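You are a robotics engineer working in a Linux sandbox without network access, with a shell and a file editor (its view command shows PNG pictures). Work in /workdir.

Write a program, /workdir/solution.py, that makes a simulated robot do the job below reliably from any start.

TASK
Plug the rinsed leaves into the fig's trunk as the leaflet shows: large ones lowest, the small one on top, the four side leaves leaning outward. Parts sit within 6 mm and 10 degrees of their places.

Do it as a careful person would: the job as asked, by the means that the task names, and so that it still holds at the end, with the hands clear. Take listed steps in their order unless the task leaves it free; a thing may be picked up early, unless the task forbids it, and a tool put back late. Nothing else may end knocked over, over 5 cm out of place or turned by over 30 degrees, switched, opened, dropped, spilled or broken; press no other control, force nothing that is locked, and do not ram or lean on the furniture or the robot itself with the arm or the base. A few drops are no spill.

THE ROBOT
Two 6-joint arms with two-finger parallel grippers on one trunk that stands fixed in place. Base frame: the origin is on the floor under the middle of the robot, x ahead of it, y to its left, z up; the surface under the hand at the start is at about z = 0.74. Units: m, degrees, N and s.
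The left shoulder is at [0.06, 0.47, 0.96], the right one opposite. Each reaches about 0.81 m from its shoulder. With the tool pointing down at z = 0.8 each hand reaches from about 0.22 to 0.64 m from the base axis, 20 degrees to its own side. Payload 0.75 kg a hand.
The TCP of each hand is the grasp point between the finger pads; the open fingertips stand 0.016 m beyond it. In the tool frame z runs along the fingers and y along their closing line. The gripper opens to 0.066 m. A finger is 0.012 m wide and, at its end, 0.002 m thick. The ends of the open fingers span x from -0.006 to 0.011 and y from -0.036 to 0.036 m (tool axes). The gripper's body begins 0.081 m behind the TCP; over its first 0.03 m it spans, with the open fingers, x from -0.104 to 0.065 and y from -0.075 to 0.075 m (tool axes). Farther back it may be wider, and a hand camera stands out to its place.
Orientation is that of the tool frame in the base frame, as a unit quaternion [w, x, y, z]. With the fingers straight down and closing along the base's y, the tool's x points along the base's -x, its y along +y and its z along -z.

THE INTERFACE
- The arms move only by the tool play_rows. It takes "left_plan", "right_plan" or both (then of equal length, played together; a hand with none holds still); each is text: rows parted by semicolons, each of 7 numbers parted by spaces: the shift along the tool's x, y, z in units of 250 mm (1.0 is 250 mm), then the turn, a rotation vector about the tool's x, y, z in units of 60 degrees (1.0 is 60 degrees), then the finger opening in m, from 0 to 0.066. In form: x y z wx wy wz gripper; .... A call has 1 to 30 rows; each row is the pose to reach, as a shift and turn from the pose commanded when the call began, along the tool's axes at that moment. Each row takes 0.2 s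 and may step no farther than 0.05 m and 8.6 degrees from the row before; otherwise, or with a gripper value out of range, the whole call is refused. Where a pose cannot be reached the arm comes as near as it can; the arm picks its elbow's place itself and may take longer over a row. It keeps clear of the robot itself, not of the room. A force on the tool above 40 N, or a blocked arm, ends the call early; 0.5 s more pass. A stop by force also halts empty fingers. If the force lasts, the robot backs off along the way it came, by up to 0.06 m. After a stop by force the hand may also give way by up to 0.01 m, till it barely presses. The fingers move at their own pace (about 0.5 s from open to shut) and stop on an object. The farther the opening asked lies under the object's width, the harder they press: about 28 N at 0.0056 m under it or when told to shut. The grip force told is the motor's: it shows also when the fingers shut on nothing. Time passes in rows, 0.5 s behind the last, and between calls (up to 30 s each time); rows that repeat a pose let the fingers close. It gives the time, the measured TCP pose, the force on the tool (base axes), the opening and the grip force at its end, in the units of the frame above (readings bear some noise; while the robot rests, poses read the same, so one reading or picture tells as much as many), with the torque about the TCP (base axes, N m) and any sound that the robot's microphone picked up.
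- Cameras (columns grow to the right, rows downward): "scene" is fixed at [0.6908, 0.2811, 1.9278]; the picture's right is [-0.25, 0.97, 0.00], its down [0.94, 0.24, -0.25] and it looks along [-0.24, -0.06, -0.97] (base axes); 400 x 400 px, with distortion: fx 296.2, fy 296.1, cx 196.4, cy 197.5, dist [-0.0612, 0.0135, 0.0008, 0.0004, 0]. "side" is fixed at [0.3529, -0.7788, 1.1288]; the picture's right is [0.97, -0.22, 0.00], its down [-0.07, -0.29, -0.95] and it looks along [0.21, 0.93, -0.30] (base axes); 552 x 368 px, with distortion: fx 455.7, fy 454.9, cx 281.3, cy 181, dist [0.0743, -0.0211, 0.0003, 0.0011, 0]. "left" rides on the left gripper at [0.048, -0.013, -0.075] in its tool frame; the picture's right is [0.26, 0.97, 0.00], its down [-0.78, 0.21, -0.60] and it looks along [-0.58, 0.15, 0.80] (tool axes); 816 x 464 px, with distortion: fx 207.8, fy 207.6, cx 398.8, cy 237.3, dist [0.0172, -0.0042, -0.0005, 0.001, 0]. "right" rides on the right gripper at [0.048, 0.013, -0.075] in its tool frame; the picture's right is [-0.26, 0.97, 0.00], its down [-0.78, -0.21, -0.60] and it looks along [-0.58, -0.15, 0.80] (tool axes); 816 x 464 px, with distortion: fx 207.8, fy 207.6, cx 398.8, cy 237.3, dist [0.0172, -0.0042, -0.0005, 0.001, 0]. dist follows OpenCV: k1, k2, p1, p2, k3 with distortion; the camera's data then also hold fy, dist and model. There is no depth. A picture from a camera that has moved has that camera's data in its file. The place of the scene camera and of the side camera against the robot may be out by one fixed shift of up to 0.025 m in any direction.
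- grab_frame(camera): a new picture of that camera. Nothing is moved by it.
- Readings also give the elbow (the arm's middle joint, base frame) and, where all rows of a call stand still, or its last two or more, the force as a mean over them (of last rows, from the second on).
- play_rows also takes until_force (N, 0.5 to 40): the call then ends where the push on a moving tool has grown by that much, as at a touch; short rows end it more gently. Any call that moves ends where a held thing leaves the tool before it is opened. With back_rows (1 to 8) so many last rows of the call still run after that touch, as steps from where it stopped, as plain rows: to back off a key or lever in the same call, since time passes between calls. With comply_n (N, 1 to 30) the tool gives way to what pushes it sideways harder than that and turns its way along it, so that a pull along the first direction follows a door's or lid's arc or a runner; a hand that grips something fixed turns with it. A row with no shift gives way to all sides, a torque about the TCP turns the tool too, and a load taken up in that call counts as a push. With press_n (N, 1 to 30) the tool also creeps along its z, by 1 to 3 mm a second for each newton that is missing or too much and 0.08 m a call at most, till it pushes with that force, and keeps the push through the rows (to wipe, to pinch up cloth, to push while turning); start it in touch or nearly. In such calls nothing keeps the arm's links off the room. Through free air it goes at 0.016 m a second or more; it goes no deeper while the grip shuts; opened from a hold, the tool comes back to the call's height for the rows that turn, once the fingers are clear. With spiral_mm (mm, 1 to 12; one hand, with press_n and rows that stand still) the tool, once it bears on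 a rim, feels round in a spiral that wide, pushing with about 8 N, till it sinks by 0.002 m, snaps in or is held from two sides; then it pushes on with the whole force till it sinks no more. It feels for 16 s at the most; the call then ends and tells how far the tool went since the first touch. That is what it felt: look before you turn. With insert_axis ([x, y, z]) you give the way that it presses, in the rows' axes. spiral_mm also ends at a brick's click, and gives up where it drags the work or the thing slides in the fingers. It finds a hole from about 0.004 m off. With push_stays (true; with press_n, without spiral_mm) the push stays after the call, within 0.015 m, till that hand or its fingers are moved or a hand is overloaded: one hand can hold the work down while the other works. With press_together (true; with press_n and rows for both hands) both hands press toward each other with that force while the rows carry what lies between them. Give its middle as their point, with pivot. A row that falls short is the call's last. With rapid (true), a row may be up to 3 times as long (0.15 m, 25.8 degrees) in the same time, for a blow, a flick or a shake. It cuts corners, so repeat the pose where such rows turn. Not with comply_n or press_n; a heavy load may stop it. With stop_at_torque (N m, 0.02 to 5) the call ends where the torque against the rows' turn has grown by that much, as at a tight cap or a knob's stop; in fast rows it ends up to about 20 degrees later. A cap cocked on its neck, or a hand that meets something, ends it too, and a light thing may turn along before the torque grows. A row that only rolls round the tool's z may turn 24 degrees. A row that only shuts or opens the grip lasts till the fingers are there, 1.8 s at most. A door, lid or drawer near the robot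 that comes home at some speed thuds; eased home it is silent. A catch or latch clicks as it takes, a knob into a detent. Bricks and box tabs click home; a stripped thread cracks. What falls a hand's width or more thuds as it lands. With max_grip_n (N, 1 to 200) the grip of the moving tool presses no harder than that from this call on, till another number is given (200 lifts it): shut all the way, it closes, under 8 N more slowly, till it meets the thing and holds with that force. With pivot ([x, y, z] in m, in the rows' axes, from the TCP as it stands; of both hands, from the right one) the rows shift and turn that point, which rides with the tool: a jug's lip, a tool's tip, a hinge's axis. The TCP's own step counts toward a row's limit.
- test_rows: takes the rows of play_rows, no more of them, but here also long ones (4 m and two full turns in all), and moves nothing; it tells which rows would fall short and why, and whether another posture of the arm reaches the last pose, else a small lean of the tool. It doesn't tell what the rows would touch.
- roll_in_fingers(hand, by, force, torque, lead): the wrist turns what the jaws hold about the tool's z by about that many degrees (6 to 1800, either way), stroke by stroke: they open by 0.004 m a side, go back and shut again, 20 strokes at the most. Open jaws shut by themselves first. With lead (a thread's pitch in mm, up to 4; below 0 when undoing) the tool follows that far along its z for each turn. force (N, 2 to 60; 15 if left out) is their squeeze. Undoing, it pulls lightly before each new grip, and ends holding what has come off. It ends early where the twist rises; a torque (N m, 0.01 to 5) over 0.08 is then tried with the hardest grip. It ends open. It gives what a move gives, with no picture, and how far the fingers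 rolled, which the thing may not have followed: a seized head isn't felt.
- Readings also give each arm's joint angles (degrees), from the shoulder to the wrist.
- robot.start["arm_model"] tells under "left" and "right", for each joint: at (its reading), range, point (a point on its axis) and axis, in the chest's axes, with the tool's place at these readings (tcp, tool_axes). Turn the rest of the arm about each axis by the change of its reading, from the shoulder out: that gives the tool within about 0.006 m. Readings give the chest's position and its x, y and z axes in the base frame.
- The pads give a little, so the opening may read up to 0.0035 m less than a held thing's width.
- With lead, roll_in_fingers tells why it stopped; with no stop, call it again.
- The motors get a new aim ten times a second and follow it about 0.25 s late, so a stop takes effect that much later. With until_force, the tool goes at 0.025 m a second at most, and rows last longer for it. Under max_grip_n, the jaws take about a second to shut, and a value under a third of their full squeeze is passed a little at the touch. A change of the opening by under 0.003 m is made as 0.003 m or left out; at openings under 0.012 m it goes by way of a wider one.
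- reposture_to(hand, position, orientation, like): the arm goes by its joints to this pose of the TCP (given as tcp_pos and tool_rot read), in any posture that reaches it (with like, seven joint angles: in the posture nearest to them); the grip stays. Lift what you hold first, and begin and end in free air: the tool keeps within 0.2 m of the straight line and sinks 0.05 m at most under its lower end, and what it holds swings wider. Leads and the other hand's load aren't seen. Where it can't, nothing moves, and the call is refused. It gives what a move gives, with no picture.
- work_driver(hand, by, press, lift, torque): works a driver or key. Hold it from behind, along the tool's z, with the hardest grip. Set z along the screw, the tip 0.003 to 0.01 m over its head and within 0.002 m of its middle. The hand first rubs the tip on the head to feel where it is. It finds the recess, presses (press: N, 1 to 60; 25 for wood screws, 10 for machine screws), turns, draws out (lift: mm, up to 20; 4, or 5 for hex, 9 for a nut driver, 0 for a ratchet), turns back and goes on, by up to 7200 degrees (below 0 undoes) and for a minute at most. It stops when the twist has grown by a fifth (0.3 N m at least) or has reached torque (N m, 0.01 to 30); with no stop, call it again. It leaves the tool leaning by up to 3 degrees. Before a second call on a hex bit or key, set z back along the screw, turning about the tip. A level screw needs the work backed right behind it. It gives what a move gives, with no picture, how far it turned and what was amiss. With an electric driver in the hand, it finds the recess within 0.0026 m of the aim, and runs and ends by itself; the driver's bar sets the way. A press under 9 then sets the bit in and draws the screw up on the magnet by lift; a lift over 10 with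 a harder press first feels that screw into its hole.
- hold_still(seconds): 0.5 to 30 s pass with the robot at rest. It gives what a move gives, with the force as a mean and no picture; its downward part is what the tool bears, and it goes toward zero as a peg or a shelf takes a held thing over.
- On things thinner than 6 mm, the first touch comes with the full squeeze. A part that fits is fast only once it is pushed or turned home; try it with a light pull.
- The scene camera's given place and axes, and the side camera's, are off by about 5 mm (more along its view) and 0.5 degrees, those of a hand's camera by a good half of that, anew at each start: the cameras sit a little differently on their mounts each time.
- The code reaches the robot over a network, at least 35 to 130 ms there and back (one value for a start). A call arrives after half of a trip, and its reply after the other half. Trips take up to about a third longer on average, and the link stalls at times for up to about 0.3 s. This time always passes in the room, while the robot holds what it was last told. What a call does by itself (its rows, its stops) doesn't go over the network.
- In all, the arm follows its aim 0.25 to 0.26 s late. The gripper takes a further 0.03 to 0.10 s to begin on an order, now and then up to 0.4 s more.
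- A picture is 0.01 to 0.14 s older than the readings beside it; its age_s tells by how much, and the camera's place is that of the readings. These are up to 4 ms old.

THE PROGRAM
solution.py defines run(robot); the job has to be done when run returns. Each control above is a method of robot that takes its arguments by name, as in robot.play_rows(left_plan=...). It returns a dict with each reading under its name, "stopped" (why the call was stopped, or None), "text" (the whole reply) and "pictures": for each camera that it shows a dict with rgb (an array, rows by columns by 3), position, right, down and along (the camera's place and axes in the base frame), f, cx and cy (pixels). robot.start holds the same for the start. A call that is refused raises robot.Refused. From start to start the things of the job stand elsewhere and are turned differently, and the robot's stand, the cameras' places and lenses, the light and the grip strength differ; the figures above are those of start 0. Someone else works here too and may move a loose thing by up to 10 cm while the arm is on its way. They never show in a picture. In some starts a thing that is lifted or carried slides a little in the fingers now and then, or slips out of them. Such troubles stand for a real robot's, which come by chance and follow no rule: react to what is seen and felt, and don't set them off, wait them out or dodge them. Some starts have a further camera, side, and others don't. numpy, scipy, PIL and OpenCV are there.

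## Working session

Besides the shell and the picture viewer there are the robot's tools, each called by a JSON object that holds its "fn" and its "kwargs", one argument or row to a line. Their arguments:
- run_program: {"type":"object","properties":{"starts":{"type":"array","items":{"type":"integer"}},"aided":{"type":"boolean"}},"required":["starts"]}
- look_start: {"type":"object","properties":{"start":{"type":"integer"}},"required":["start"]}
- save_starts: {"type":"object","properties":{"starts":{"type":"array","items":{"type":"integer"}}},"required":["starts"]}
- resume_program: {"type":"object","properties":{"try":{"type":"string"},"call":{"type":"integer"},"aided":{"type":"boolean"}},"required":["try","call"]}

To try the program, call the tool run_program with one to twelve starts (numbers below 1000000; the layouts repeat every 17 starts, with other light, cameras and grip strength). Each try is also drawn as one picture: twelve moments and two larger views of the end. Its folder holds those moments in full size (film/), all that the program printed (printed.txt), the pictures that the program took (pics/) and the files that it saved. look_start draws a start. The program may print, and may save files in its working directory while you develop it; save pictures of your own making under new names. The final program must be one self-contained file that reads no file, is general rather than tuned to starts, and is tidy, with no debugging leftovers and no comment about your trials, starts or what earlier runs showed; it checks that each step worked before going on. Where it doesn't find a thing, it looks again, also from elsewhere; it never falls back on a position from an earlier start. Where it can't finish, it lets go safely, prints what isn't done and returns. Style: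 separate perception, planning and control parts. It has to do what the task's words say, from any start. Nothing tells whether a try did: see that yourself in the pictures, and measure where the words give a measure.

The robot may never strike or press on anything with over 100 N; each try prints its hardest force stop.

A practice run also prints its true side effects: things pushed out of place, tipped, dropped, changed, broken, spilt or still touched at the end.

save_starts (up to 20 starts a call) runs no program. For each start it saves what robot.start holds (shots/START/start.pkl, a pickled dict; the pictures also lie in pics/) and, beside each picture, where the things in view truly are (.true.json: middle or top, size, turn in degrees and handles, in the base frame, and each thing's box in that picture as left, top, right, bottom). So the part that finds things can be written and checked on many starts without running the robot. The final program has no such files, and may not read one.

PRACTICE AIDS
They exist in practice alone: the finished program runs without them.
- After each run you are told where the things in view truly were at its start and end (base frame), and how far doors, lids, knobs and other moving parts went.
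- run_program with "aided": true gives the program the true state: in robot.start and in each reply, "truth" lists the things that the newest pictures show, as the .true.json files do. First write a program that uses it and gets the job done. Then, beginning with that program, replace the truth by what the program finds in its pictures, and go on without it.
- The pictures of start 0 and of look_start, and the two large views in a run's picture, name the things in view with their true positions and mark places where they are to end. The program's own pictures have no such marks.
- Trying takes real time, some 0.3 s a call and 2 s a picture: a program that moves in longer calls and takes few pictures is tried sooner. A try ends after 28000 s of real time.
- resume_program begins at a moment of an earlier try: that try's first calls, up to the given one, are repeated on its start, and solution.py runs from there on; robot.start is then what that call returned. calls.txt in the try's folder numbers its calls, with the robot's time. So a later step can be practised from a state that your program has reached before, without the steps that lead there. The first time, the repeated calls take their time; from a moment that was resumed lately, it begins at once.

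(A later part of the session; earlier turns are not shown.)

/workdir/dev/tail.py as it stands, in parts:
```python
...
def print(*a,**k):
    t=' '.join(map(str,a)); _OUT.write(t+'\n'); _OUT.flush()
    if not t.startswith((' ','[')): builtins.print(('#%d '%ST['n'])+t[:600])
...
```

View /workdir/runs/053_start188/film.png

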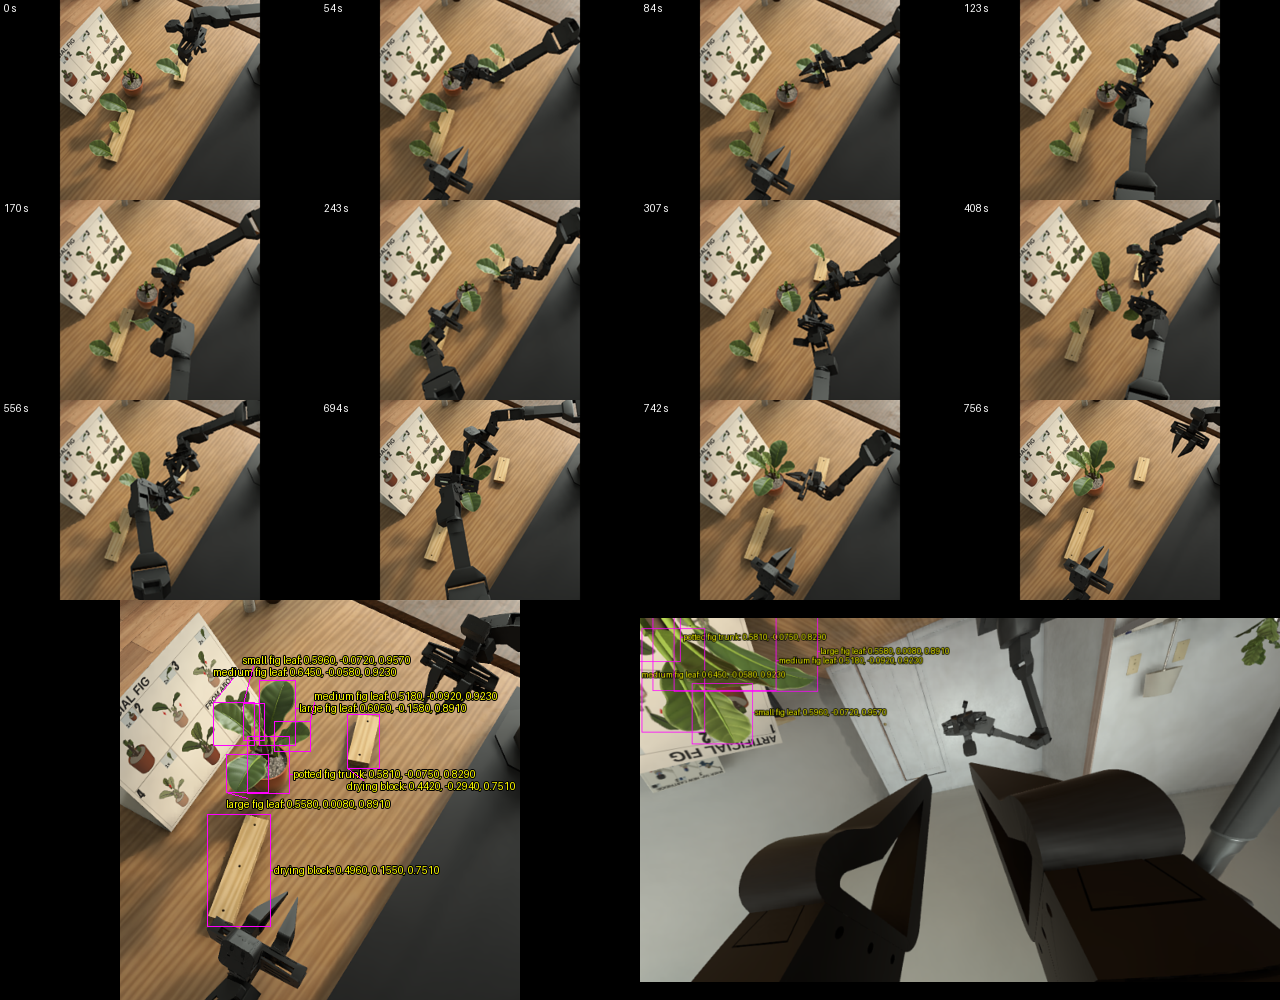

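{"fn": "run_program", "kwargs": {
  "starts": [198,199,200,201,202,203,204,205,206,208,213,224]
}}

```text
start 198: the program ran to its end; ended at 962 s after 649 calls; force stops 0; side effects: none; picture: runs/054_start198/film.png
truly, at the start (base frame, m): potted fig trunk middle [0.583, -0.018, 0.829], turned -104.0 degrees; medium fig leaf middle [0.486, 0.242, 0.8], turned -27.0 degrees; small fig leaf middle [0.418, 0.159, 0.801], turned -27.0 degrees; large fig leaf middle [0.411, 0.045, 0.795], turned -27.0 degrees; large fig leaf middle [0.499, -0.191, 0.795], turned -11.0 degrees; medium fig leaf middle [0.458, -0.29, 0.8], turned -11.0 degrees; drying block middle [0.432, -0.231, 0.751], turned -101.0 degrees; drying block middle [0.405, 0.165, 0.751], turned -117.0 degrees
truly, at the end (base frame, m): potted fig trunk middle [0.579, -0.013, 0.829], turned -105.0 degrees; medium fig leaf middle [0.516, 0.003, 0.923], turned 165.0 degrees; small fig leaf middle [0.565, -0.01, 0.957], turned 165.0 degrees; large fig leaf middle [0.602, 0.07, 0.891], turned 75.0 degrees; large fig leaf middle [0.556, -0.096, 0.891], turned -105.0 degrees; medium fig leaf middle [0.643, -0.03, 0.923], turned -15.0 degrees; drying block middle [0.405, 0.165, 0.751], turned -117.0 degrees; drying block middle [0.432, -0.231, 0.751], turned -101.0 degrees
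Trying again: the large leaf of the short block is not where it was expected.
Trying again: the large leaf of the short block has slid in the fingers.
Trying again: the grip on the large leaf of the short block left no room for the other hand.

start 199: the program ran to its end; ended at 792 s after 529 calls; force stops 0; side effects: none; picture: runs/054_start199/film.png
truly, at the start (base frame, m): potted fig trunk middle [0.628, -0.093, 0.829], turned -60.0 degrees; medium fig leaf middle [0.518, 0.262, 0.8], turned -6.0 degrees; small fig leaf middle [0.483, 0.16, 0.801], turned -6.0 degrees; large fig leaf middle [0.515, 0.051, 0.795], turned -6.0 degrees; large fig leaf middle [0.48, -0.251, 0.795], turned -33.0 degrees; medium fig leaf middle [0.405, -0.328, 0.8], turned -33.0 degrees; drying block middle [0.469, 0.162, 0.751], turned -96.0 degrees; drying block middle [0.403, -0.263, 0.751], turned -123.0 degrees
truly, at the end (base frame, m): potted fig trunk middle [0.623, -0.096, 0.829], turned -58.0 degrees; medium fig leaf middle [0.679, -0.062, 0.923], turned 32.0 degrees; small fig leaf middle [0.635, -0.089, 0.957], turned 32.0 degrees; large fig leaf middle [0.576, -0.024, 0.891], turned 122.0 degrees; large fig leaf middle [0.67, -0.169, 0.891], turned -58.0 degrees; medium fig leaf middle [0.568, -0.132, 0.923], turned -148.0 degrees; drying block middle [0.403, -0.263, 0.751], turned -123.0 degrees; drying block middle [0.468, 0.163, 0.751], turned -97.0 degrees

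start 200: the program ran to its end; ended at 990 s after 663 calls; force stops 0; side effects: none; picture: runs/054_start200/film.png
truly, at the start (base frame, m): potted fig trunk middle [0.642, -0.076, 0.829], turned -97.0 degrees; medium fig leaf middle [0.512, 0.307, 0.8], turned -7.0 degrees; small fig leaf middle [0.475, 0.206, 0.801], turned -7.0 degrees; large fig leaf middle [0.505, 0.096, 0.795], turned -7.0 degrees; large fig leaf middle [0.587, -0.256, 0.795], turned 10.0 degrees; medium fig leaf middle [0.584, -0.363, 0.8], turned 10.0 degrees; drying block middle [0.461, 0.208, 0.751], turned -97.0 degrees; drying block middle [0.538, -0.318, 0.751], turned -80.0 degrees
truly, at the end (base frame, m): potted fig trunk middle [0.636, -0.09, 0.829], turned -94.0 degrees; medium fig leaf middle [0.701, -0.095, 0.923], turned -4.0 degrees; small fig leaf middle [0.65, -0.092, 0.957], turned -4.0 degrees; large fig leaf middle [0.64, -0.004, 0.891], turned 86.0 degrees; large fig leaf middle [0.631, -0.177, 0.891], turned -94.0 degrees; medium fig leaf middle [0.571, -0.086, 0.923], turned 176.0 degrees; drying block middle [0.46, 0.21, 0.751], turned -97.0 degrees; drying block middle [0.539, -0.316, 0.751], turned -80.0 degrees
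Trying again: the small leaf of the long block has slid in the fingers.

start 201: the program ran to its end; ended at 936 s after 624 calls; force stops 0; side effects: none; picture: runs/054_start201/film.png
truly, at the start (base frame, m): potted fig trunk middle [0.613, -0.089, 0.829], turned -113.0 degrees; medium fig leaf middle [0.455, 0.26, 0.8], turned 25.0 degrees; small fig leaf middle [0.479, 0.155, 0.801], turned 25.0 degrees; large fig leaf middle [0.563, 0.078, 0.795], turned 25.0 degrees; large fig leaf middle [0.604, -0.287, 0.795], turned -25.0 degrees; medium fig leaf middle [0.541, -0.373, 0.8], turned -25.0 degrees; drying block middle [0.466, 0.149, 0.751], turned -65.0 degrees; drying block middle [0.529, -0.31, 0.751], turned -115.0 degrees
truly, at the end (base frame, m): potted fig trunk middle [0.599, -0.077, 0.829], turned -113.0 degrees; medium fig leaf middle [0.538, -0.054, 0.923], turned 157.0 degrees; small fig leaf middle [0.585, -0.073, 0.957], turned 157.0 degrees; large fig leaf middle [0.565, -0.157, 0.891], turned -113.0 degrees; large fig leaf middle [0.631, 0.003, 0.891], turned 67.0 degrees; medium fig leaf middle [0.661, -0.1, 0.923], turned -23.0 degrees; drying block middle [0.465, 0.149, 0.751], turned -65.0 degrees; drying block middle [0.528, -0.312, 0.751], turned -115.0 degrees
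Trying again: the grip on the large leaf of the long block left no room for the other hand.

start 202: the program ran to its end; ended at 859 s after 580 calls; force stops 0; side effects: none; picture: runs/054_start202/film.png
truly, at the start (base frame, m): potted fig trunk middle [0.614, -0.071, 0.829], turned -116.0 degrees; medium fig leaf middle [0.447, 0.284, 0.8], turned 23.0 degrees; small fig leaf middle [0.466, 0.178, 0.801], turned 23.0 degrees; large fig leaf middle [0.547, 0.098, 0.795], turned 23.0 degrees; large fig leaf middle [0.585, -0.223, 0.795], turned -29.0 degrees; medium fig leaf middle [0.517, -0.305, 0.8], turned -29.0 degrees; drying block middle [0.453, 0.172, 0.751], turned -67.0 degrees; drying block middle [0.509, -0.241, 0.751], turned -119.0 degrees
truly, at the end (base frame, m): potted fig trunk middle [0.606, -0.073, 0.829], turned -118.0 degrees; medium fig leaf middle [0.547, -0.044, 0.923], turned 152.0 degrees; small fig leaf middle [0.593, -0.068, 0.957], turned 152.0 degrees; large fig leaf middle [0.646, 0.004, 0.891], turned 62.0 degrees; large fig leaf middle [0.564, -0.148, 0.891], turned -118.0 degrees; medium fig leaf middle [0.665, -0.102, 0.923], turned -28.0 degrees; drying block middle [0.453, 0.171, 0.751], turned -67.0 degrees; drying block middle [0.509, -0.242, 0.751], turned -118.0 degrees

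start 203: the program ran to its end; ended at 809 s after 539 calls; force stops 0; side effects: none; picture: runs/054_start203/film.png
truly, at the start (base frame, m): potted fig trunk middle [0.597, -0.082, 0.829], turned -116.0 degrees; medium fig leaf middle [0.489, 0.326, 0.8], turned -25.0 degrees; small fig leaf middle [0.423, 0.241, 0.801], turned -25.0 degrees; large fig leaf middle [0.419, 0.127, 0.795], turned -25.0 degrees; large fig leaf middle [0.543, -0.305, 0.795], turned 32.0 degrees; medium fig leaf middle [0.582, -0.405, 0.8], turned 32.0 degrees; drying block middle [0.41, 0.247, 0.751], turned -115.0 degrees
truly, at the end (base frame, m): potted fig trunk middle [0.573, -0.072, 0.829], turned -118.0 degrees; medium fig leaf middle [0.514, -0.043, 0.923], turned 152.0 degrees; small fig leaf middle [0.56, -0.066, 0.957], turned 152.0 degrees; large fig leaf middle [0.612, 0.005, 0.891], turned 62.0 degrees; large fig leaf middle [0.532, -0.148, 0.891], turned -118.0 degrees; medium fig leaf middle [0.631, -0.103, 0.923], turned -28.0 degrees; drying block middle [0.41, 0.248, 0.751], turned -115.0 degrees

start 204: the program ran to its end; ended at 1001 s after 680 calls; force stops 0; side effects: none; picture: runs/054_start204/film.png
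truly, at the start (base frame, m): potted fig trunk middle [0.593, -0.051, 0.829], turned -85.0 degrees; medium fig leaf middle [0.523, 0.287, 0.8], turned 10.0 degrees; small fig leaf middle [0.518, 0.18, 0.801], turned 10.0 degrees; large fig leaf middle [0.579, 0.084, 0.795], turned 10.0 degrees; large fig leaf middle [0.521, -0.213, 0.795], turned 1.0 degrees; medium fig leaf middle [0.501, -0.318, 0.8], turned 1.0 degrees; drying block middle [0.463, -0.266, 0.751], turned -89.0 degrees; drying block middle [0.504, 0.177, 0.751], turned -80.0 degrees
truly, at the end (base frame, m): potted fig trunk middle [0.59, -0.055, 0.829], turned -86.0 degrees; medium fig leaf middle [0.656, -0.052, 0.923], turned 4.0 degrees; small fig leaf middle [0.605, -0.054, 0.957], turned 4.0 degrees; large fig leaf middle [0.582, 0.031, 0.891], turned 94.0 degrees; large fig leaf middle [0.598, -0.141, 0.891], turned -86.0 degrees; medium fig leaf middle [0.525, -0.058, 0.923], turned -176.0 degrees; drying block middle [0.463, -0.265, 0.751], turned -89.0 degrees; drying block middle [0.502, 0.18, 0.751], turned -80.0 degrees
Trying again: the right arm was stopped: stopped in row 7 (right hand): the held thing left the tool; the commanded pose is now the measured one.
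Trying again: the load has slid in the fingers of the right hand.

start 205: the program ran to its end; ended at 709 s after 505 calls; force stops 0; side effects: none; picture: runs/054_start205/film.png
truly, at the start (base frame, m): potted fig trunk middle [0.585, -0.07, 0.829], turned -76.0 degrees; medium fig leaf middle [0.498, 0.267, 0.8], turned 18.0 degrees; small fig leaf middle [0.508, 0.16, 0.801], turned 18.0 degrees; large fig leaf middle [0.582, 0.073, 0.795], turned 18.0 degrees; large fig leaf middle [0.479, -0.225, 0.795], turned 20.0 degrees; medium fig leaf middle [0.494, -0.331, 0.8], turned 20.0 degrees; drying block middle [0.494, 0.156, 0.751], turned -72.0 degrees; drying block middle [0.442, -0.294, 0.751], turned -70.0 degrees
truly, at the end (base frame, m): potted fig trunk middle [0.582, -0.078, 0.829], turned -76.0 degrees; medium fig leaf middle [0.646, -0.064, 0.923], turned 14.0 degrees; small fig leaf middle [0.597, -0.076, 0.957], turned 14.0 degrees; large fig leaf middle [0.561, 0.006, 0.891], turned 104.0 degrees; large fig leaf middle [0.604, -0.161, 0.891], turned -76.0 degrees; medium fig leaf middle [0.518, -0.093, 0.923], turned -166.0 degrees; drying block middle [0.442, -0.293, 0.751], turned -71.0 degrees; drying block middle [0.494, 0.157, 0.751], turned -72.0 degrees

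start 206: the program ran to its end; ended at 802 s after 536 calls; force stops 0; side effects: none; picture: runs/054_start206/film.png
truly, at the start (base frame, m): potted fig trunk middle [0.595, -0.037, 0.829], turned -77.0 degrees; medium fig leaf middle [0.443, 0.304, 0.8], turned 9.0 degrees; small fig leaf middle [0.437, 0.197, 0.801], turned 9.0 degrees; large fig leaf middle [0.498, 0.1, 0.795], turned 9.0 degrees; large fig leaf middle [0.482, -0.195, 0.795], turned 19.0 degrees; medium fig leaf middle [0.496, -0.301, 0.8], turned 19.0 degrees; drying block middle [0.444, -0.264, 0.751], turned -71.0 degrees; drying block middle [0.423, 0.194, 0.751], turned -81.0 degrees
truly, at the end (base frame, m): potted fig trunk middle [0.594, -0.039, 0.829], turned -77.0 degrees; medium fig leaf middle [0.658, -0.027, 0.923], turned 13.0 degrees; small fig leaf middle [0.608, -0.037, 0.957], turned 13.0 degrees; large fig leaf middle [0.574, 0.045, 0.891], turned 103.0 degrees; large fig leaf middle [0.614, -0.123, 0.891], turned -77.0 degrees; medium fig leaf middle [0.53, -0.054, 0.923], turned -167.0 degrees; drying block middle [0.445, -0.263, 0.751], turned -71.0 degrees; drying block middle [0.423, 0.195, 0.751], turned -81.0 degrees

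start 208: the program ran to its end; ended at 949 s after 588 calls; force stops 0; side effects: none; picture: runs/054_start208/film.png
truly, at the start (base frame, m): potted fig trunk middle [0.605, -0.067, 0.829], turned -124.0 degrees; medium fig leaf middle [0.534, 0.294, 0.8], turned -10.0 degrees; small fig leaf middle [0.494, 0.194, 0.801], turned -10.0 degrees; large fig leaf middle [0.52, 0.083, 0.795], turned -10.0 degrees; large fig leaf middle [0.564, -0.269, 0.795], turned -28.0 degrees; medium fig leaf middle [0.496, -0.352, 0.8], turned -28.0 degrees; drying block middle [0.488, -0.288, 0.751], turned -118.0 degrees
truly, at the end (base frame, m): potted fig trunk middle [0.601, -0.079, 0.829], turned -115.0 degrees; medium fig leaf middle [0.54, -0.053, 0.923], turned 155.0 degrees; small fig leaf middle [0.587, -0.075, 0.957], turned 155.0 degrees; large fig leaf middle [0.635, 0.001, 0.891], turned 65.0 degrees; large fig leaf middle [0.564, -0.157, 0.891], turned -115.0 degrees; medium fig leaf middle [0.661, -0.105, 0.923], turned -25.0 degrees; drying block middle [0.479, 0.2, 0.751], turned -100.0 degrees; drying block middle [0.487, -0.288, 0.751], turned -118.0 degrees
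Trying again: the left arm was stopped: stopped in row 9 (left hand): the held thing left the tool; the commanded pose is now the measured one.

start 213: the program ran to its end; ended at 910 s after 593 calls; force stops 0; side effects: none; picture: runs/054_start213/film.png
truly, at the start (base frame, m): potted fig trunk middle [0.604, -0.066, 0.829], turned -108.0 degrees; medium fig leaf middle [0.517, 0.358, 0.8], turned 31.0 degrees; small fig leaf middle [0.551, 0.256, 0.801], turned 31.0 degrees; large fig leaf middle [0.643, 0.188, 0.795], turned 31.0 degrees; large fig leaf middle [0.588, -0.317, 0.795], turned 36.0 degrees; medium fig leaf middle [0.632, -0.414, 0.8], turned 36.0 degrees; drying block middle [0.539, 0.248, 0.751], turned -59.0 degrees
truly, at the end (base frame, m): potted fig trunk middle [0.58, -0.06, 0.829], turned -116.0 degrees; medium fig leaf middle [0.52, -0.033, 0.923], turned 154.0 degrees; small fig leaf middle [0.566, -0.055, 0.957], turned 154.0 degrees; large fig leaf middle [0.616, 0.019, 0.891], turned 64.0 degrees; large fig leaf middle [0.541, -0.137, 0.891], turned -116.0 degrees; medium fig leaf middle [0.639, -0.089, 0.923], turned -26.0 degrees; drying block middle [0.537, 0.25, 0.751], turned -60.0 degrees

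start 224: the program ran to its end; ended at 805 s after 552 calls; force stops 0; side effects: none; picture: runs/054_start224/film.png
truly, at the start (base frame, m): potted fig trunk middle [0.611, -0.035, 0.829], turned -116.0 degrees; medium fig leaf middle [0.594, 0.34, 0.8], turned -31.0 degrees; small fig leaf middle [0.52, 0.262, 0.801], turned -31.0 degrees; large fig leaf middle [0.503, 0.15, 0.795], turned -31.0 degrees; large fig leaf middle [0.571, -0.225, 0.795], turned 24.0 degrees; medium fig leaf middle [0.596, -0.329, 0.8], turned 24.0 degrees; drying block middle [0.508, 0.27, 0.751], turned -121.0 degrees
truly, at the end (base frame, m): potted fig trunk middle [0.585, -0.02, 0.829], turned -116.0 degrees; medium fig leaf middle [0.526, 0.007, 0.923], turned 153.0 degrees; small fig leaf middle [0.572, -0.014, 0.957], turned 154.0 degrees; large fig leaf middle [0.622, 0.058, 0.891], turned 63.0 degrees; large fig leaf middle [0.547, -0.098, 0.891], turned -116.0 degrees; medium fig leaf middle [0.644, -0.05, 0.923], turned -26.0 degrees; drying block middle [0.508, 0.27, 0.751], turned -121.0 degrees; drying block middle [0.54, -0.296, 0.751], turned -67.0 degrees
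```

```bash
cd /workdir && cat > tmp/meas.py <<'E'
import numpy as np
# start: pot start x y yaw | pot end x y yaw | medium, small, large, large, medium (x y z yaw), in mm and degrees
D="""186 597 -82 -116 575 -85 -124 520 -50 923 146 562 -79 957 146 623 -13 891 56 526 -156 891 -124 631 -120 923 -34
187 593 -51 -85 589 -57 -85 655 -52 923 5 604 -57 957 5 581 29 891 95 598 -143 891 -85 524 -62 923 -175
188 585 -70 -76 581 -75 -75 645 -58 923 15 596 -72 957 15 558 8 891 105 605 -158 891 -75 518 -92 923 -165
189 595 -37 -77 593 -42 -76 656 -27 923 15 607 -39 957 14 569 41 891 104 615 -125 891 -76 529 -57 924 -165
191 605 -67 -124 581 -56 -118 523 -26 923 152 568 -49 957 152 620 22 891 62 543 -133 891 -118 639 -88 923 -28
192 622 -96 -90 621 -102 -90 686 -104 923 0 635 -104 957 0 619 -16 891 90 622 -189 891 -90 555 -101 923 180
193 582 -28 -66 582 -32 -65 642 -6 923 25 596 -28 957 25 545 46 891 115 619 -110 891 -65 523 -60 923 -155
194 606 -98 -114 579 -79 -121 523 -46 923 149 566 -72 957 149 622 -5 891 59 536 -154 891 -121 635 -114 923 -31
195 620 -49 -123 619 -78 -120 561 -48 923 150 606 -72 957 150 660 -2 891 60 576 -153 891 -120 677 -109 923 -30
196 604 -66 -108 581 -56 -117 522 -27 923 153 568 -50 957 153 618 22 891 63 544 -135 891 -117 639 -88 923 -27
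197 602 -83 -124 594 -91 -123 538 -57 923 147 582 -84 957 147 640 -18 891 57 547 -164 891 -123 650 -126 923 -33
207 611 -35 -116 586 -44 -129 534 -4 923 141 575 -35 957 141 639 25 891 51 532 -111 891 -129 639 -83 923 -39
198 583 -18 -104 579 -13 -105 516 3 923 165 565 -10 957 165 602 70 891 75 556 -96 891 -105 643 -30 923 -15
199 628 -93 -60 623 -96 -58 679 -62 923 32 635 -89 957 32 576 -24 891 122 670 -169 891 -58 568 -132 923 -148
200 642 -76 -97 636 -90 -94 701 -95 923 -4 650 -92 957 -4 640 -4 891 86 631 -177 891 -94 571 -86 923 176
201 613 -89 -113 599 -77 -113 538 -54 923 157 585 -73 957 157 565 -157 891 -113 631 3 891 67 661 -100 923 -23
202 614 -71 -116 606 -73 -118 547 -44 923 152 593 -68 957 152 646 4 891 62 564 -148 891 -118 665 -102 923 -28
203 597 -82 -116 573 -72 -118 514 -43 923 152 560 -66 957 152 612 5 891 62 532 -148 891 -118 631 -103 923 -28
204 593 -51 -85 590 -55 -86 656 -52 923 4 605 -54 957 4 582 31 891 94 598 -141 891 -86 525 -58 923 -176
205 585 -70 -76 582 -78 -76 646 -64 923 14 597 -76 957 14 561 6 891 104 604 -161 891 -76 518 -93 923 -166
206 595 -37 -77 594 -39 -77 658 -27 923 13 608 -37 957 13 574 45 891 103 614 -123 891 -77 530 -54 923 -167
208 605 -67 -124 601 -79 -115 540 -53 923 155 587 -75 957 155 635 1 891 65 564 -157 891 -115 661 -105 923 -25
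213 604 -66 -108 580 -60 -116 520 -33 923 154 566 -55 957 154 616 19 891 64 541 -137 891 -116 639 -89 923 -26
224 611 -35 -116 585 -20 -116 526 7 923 153 572 -14 957 154 622 58 891 63 547 -98 891 -116 644 -50 923 -26"""
A=np.array([l.split() for l in D.split('\n')],float); L=A[:,7:].reshape(-1,5,4)
y=np.radians(L[...,3]); d=L[...,:2]-A[:,None,4:6]
out=d[...,0]*np.cos(y)+d[...,1]*np.sin(y); side=-d[...,0]*np.sin(y)+d[...,1]*np.cos(y)
print('outward range',out.min(0).round(1),out.max(0).round(1),'sideways max',abs(side).max().round(1))
print('z',L[...,2].min(0),L[...,2].max(0),'yaw error',abs((L[...,3]-A[:,6:7]+45)%90-45).max())
print('pot shift max',np.hypot(*(A[:,4:6]-A[:,1:3]).T).max().round(),'turn max',abs(A[:,6]-A[:,3]).max(),len(A))
E
python tmp/meas.py; cmp solution.py tmp/final_053.py && echo same
python - <<'E'
from PIL import Image
ims=[Image.open(f'/workdir/runs/054_start{s}/film.png').crop((0,0,1280,600)) for s in (204,208,198)]
o=Image.new('RGB',(1280,1800))
for k,i in enumerate(ims): o.paste(i,(0,600*k))
o.save('/workdir/tmp/retries.png')
E
for s in 198 201 204 208; do echo $s; grep -n reposture runs/054_start$s/calls.txt | tr '\n' ';'; echo; done; ls runs/054_start204/pics | head -3; ls runs/054_start204/pics | wc -l
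```

```text
outward range [64.7 13.8 85.6 85.8 65.1] [66.3 15.3 87.2 87.2 66.2] sideways max 3.2
z [923. 957. 891. 891. 923.] [923. 957. 891. 891. 924.] yaw error 1.0
pot shift max 33.0 turn max 13.0 24
same
198
9:9 12.9 s reposture_to;10:10 16.9 s reposture_to;210:210 319.5 s reposture_to;214:214 330.5 s reposture_to;215:215 331.3 s reposture_to;216:216 332.1 s reposture_to;221:221 345.9 s reposture_to;223:223 350.9 s reposture_to;224:224 351.7 s reposture_to;225:225 352.5 s reposture_to;230:230 362.6 s reposture_to;234:234 372.3 s reposture_to;235:235 373.1 s reposture_to;236:236 373.9 s reposture_to;646:646 959.8 s reposture_to;647:647 960.6 s reposture_to;648:648 961.4 s reposture_to;649:649 962.2 s reposture_to;
201
9:9 13.0 s reposture_to;10:10 16.9 s reposture_to;65:65 131.2 s reposture_to;66:66 132.1 s reposture_to;67:67 132.9 s reposture_to;68:68 133.7 s reposture_to;620:620 929.7 s reposture_to;622:622 934.0 s reposture_to;623:623 934.9 s reposture_to;624:624 935.7 s reposture_to;
204
9:9 14.2 s reposture_to;10:10 18.0 s reposture_to;220:220 313.3 s reposture_to;223:223 321.0 s reposture_to;224:224 321.8 s reposture_to;225:225 322.6 s reposture_to;630:630 922.8 s reposture_to;632:632 932.1 s reposture_to;633:633 932.9 s reposture_to;634:634 933.8 s reposture_to;676:676 994.8 s reposture_to;678:678 999.2 s reposture_to;679:679 1000.1 s reposture_to;680:680 1000.9 s reposture_to;
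208
9:9 13.0 s reposture_to;10:10 17.2 s reposture_to;56:56 103.9 s reposture_to;59:59 112.5 s reposture_to;60:60 113.4 s reposture_to;61:61 114.2 s reposture_to;584:584 943.1 s reposture_to;586:586 947.3 s reposture_to;587:587 948.1 s reposture_to;588:588 948.9 s reposture_to;
000_left.json
000_left.png
000_right.json
588
```

View /workdir/tmp/retries.png

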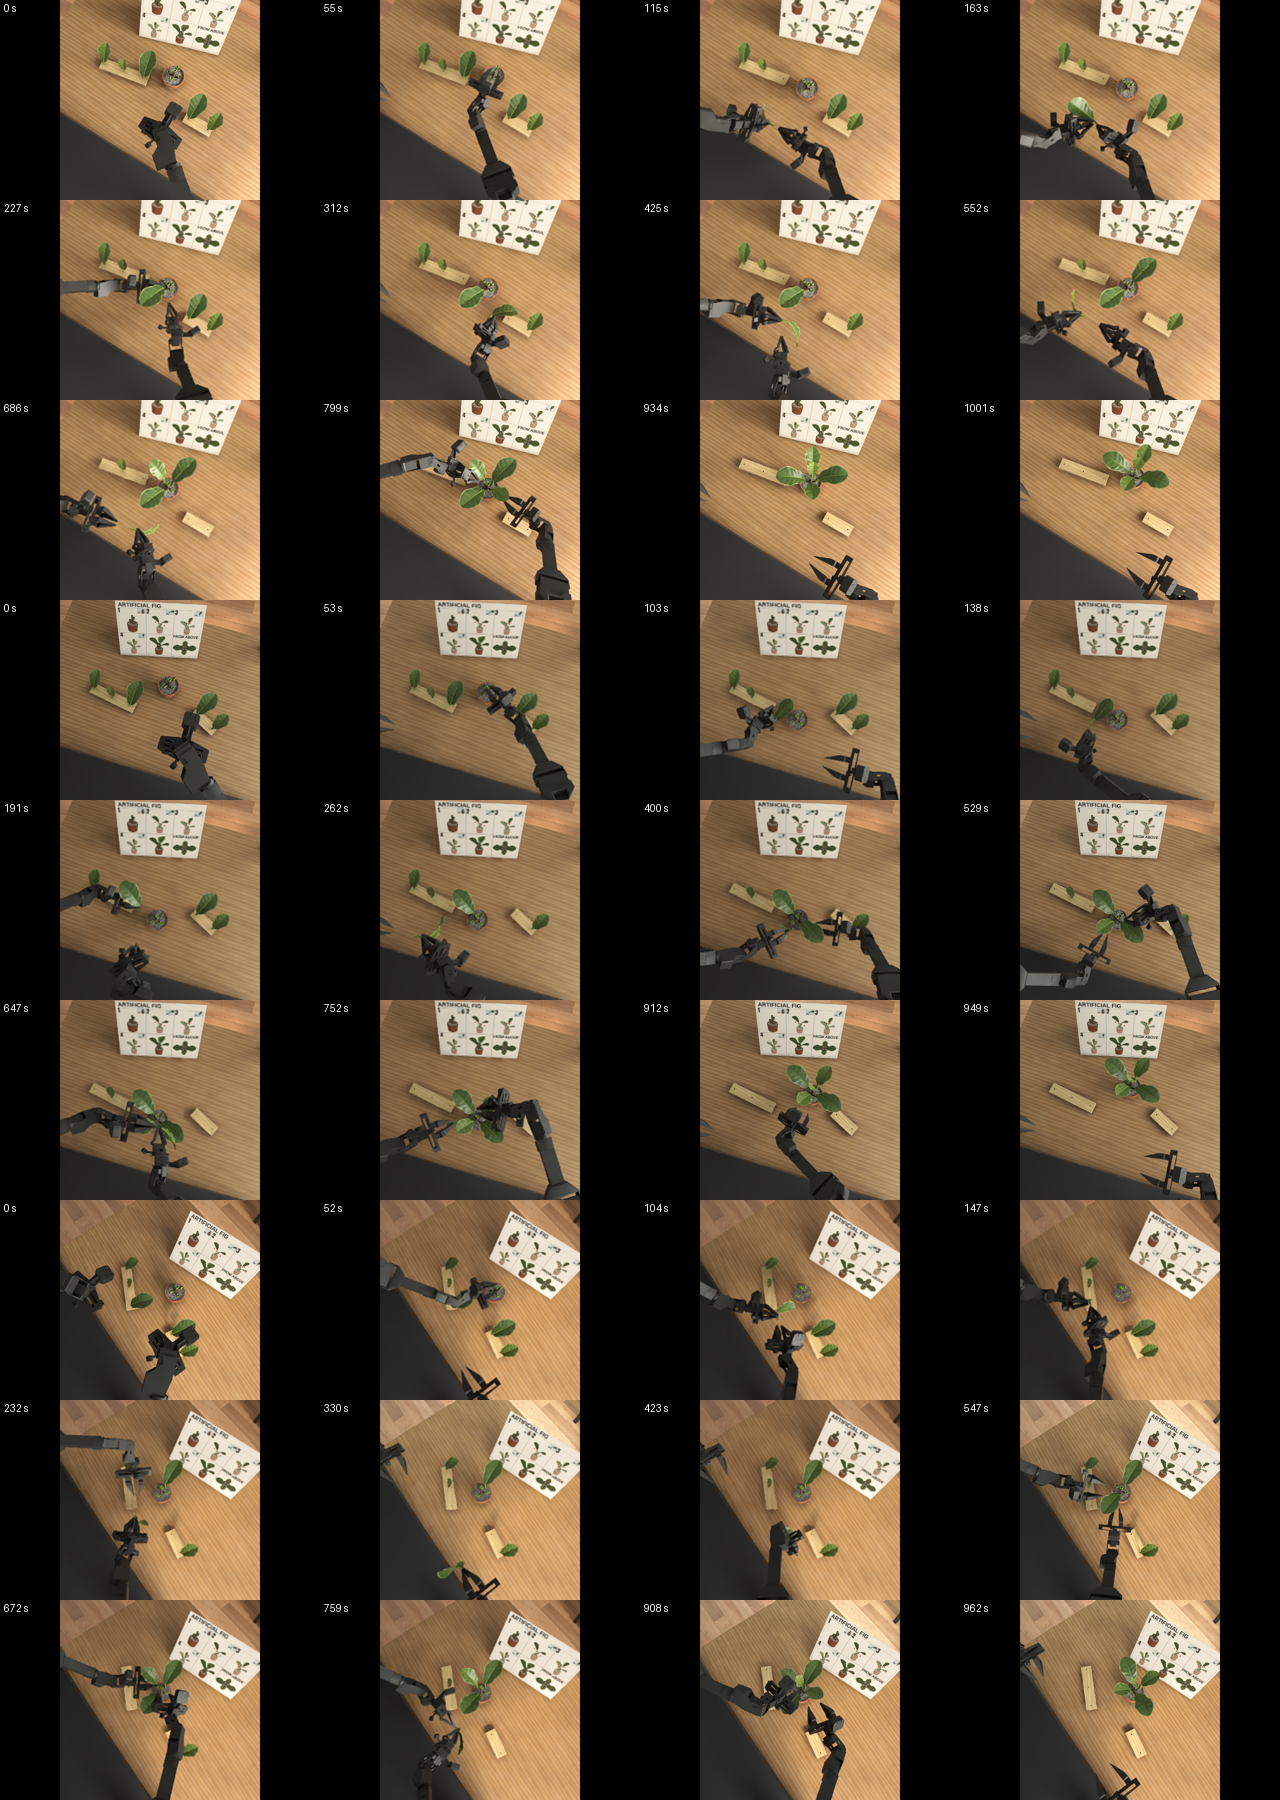

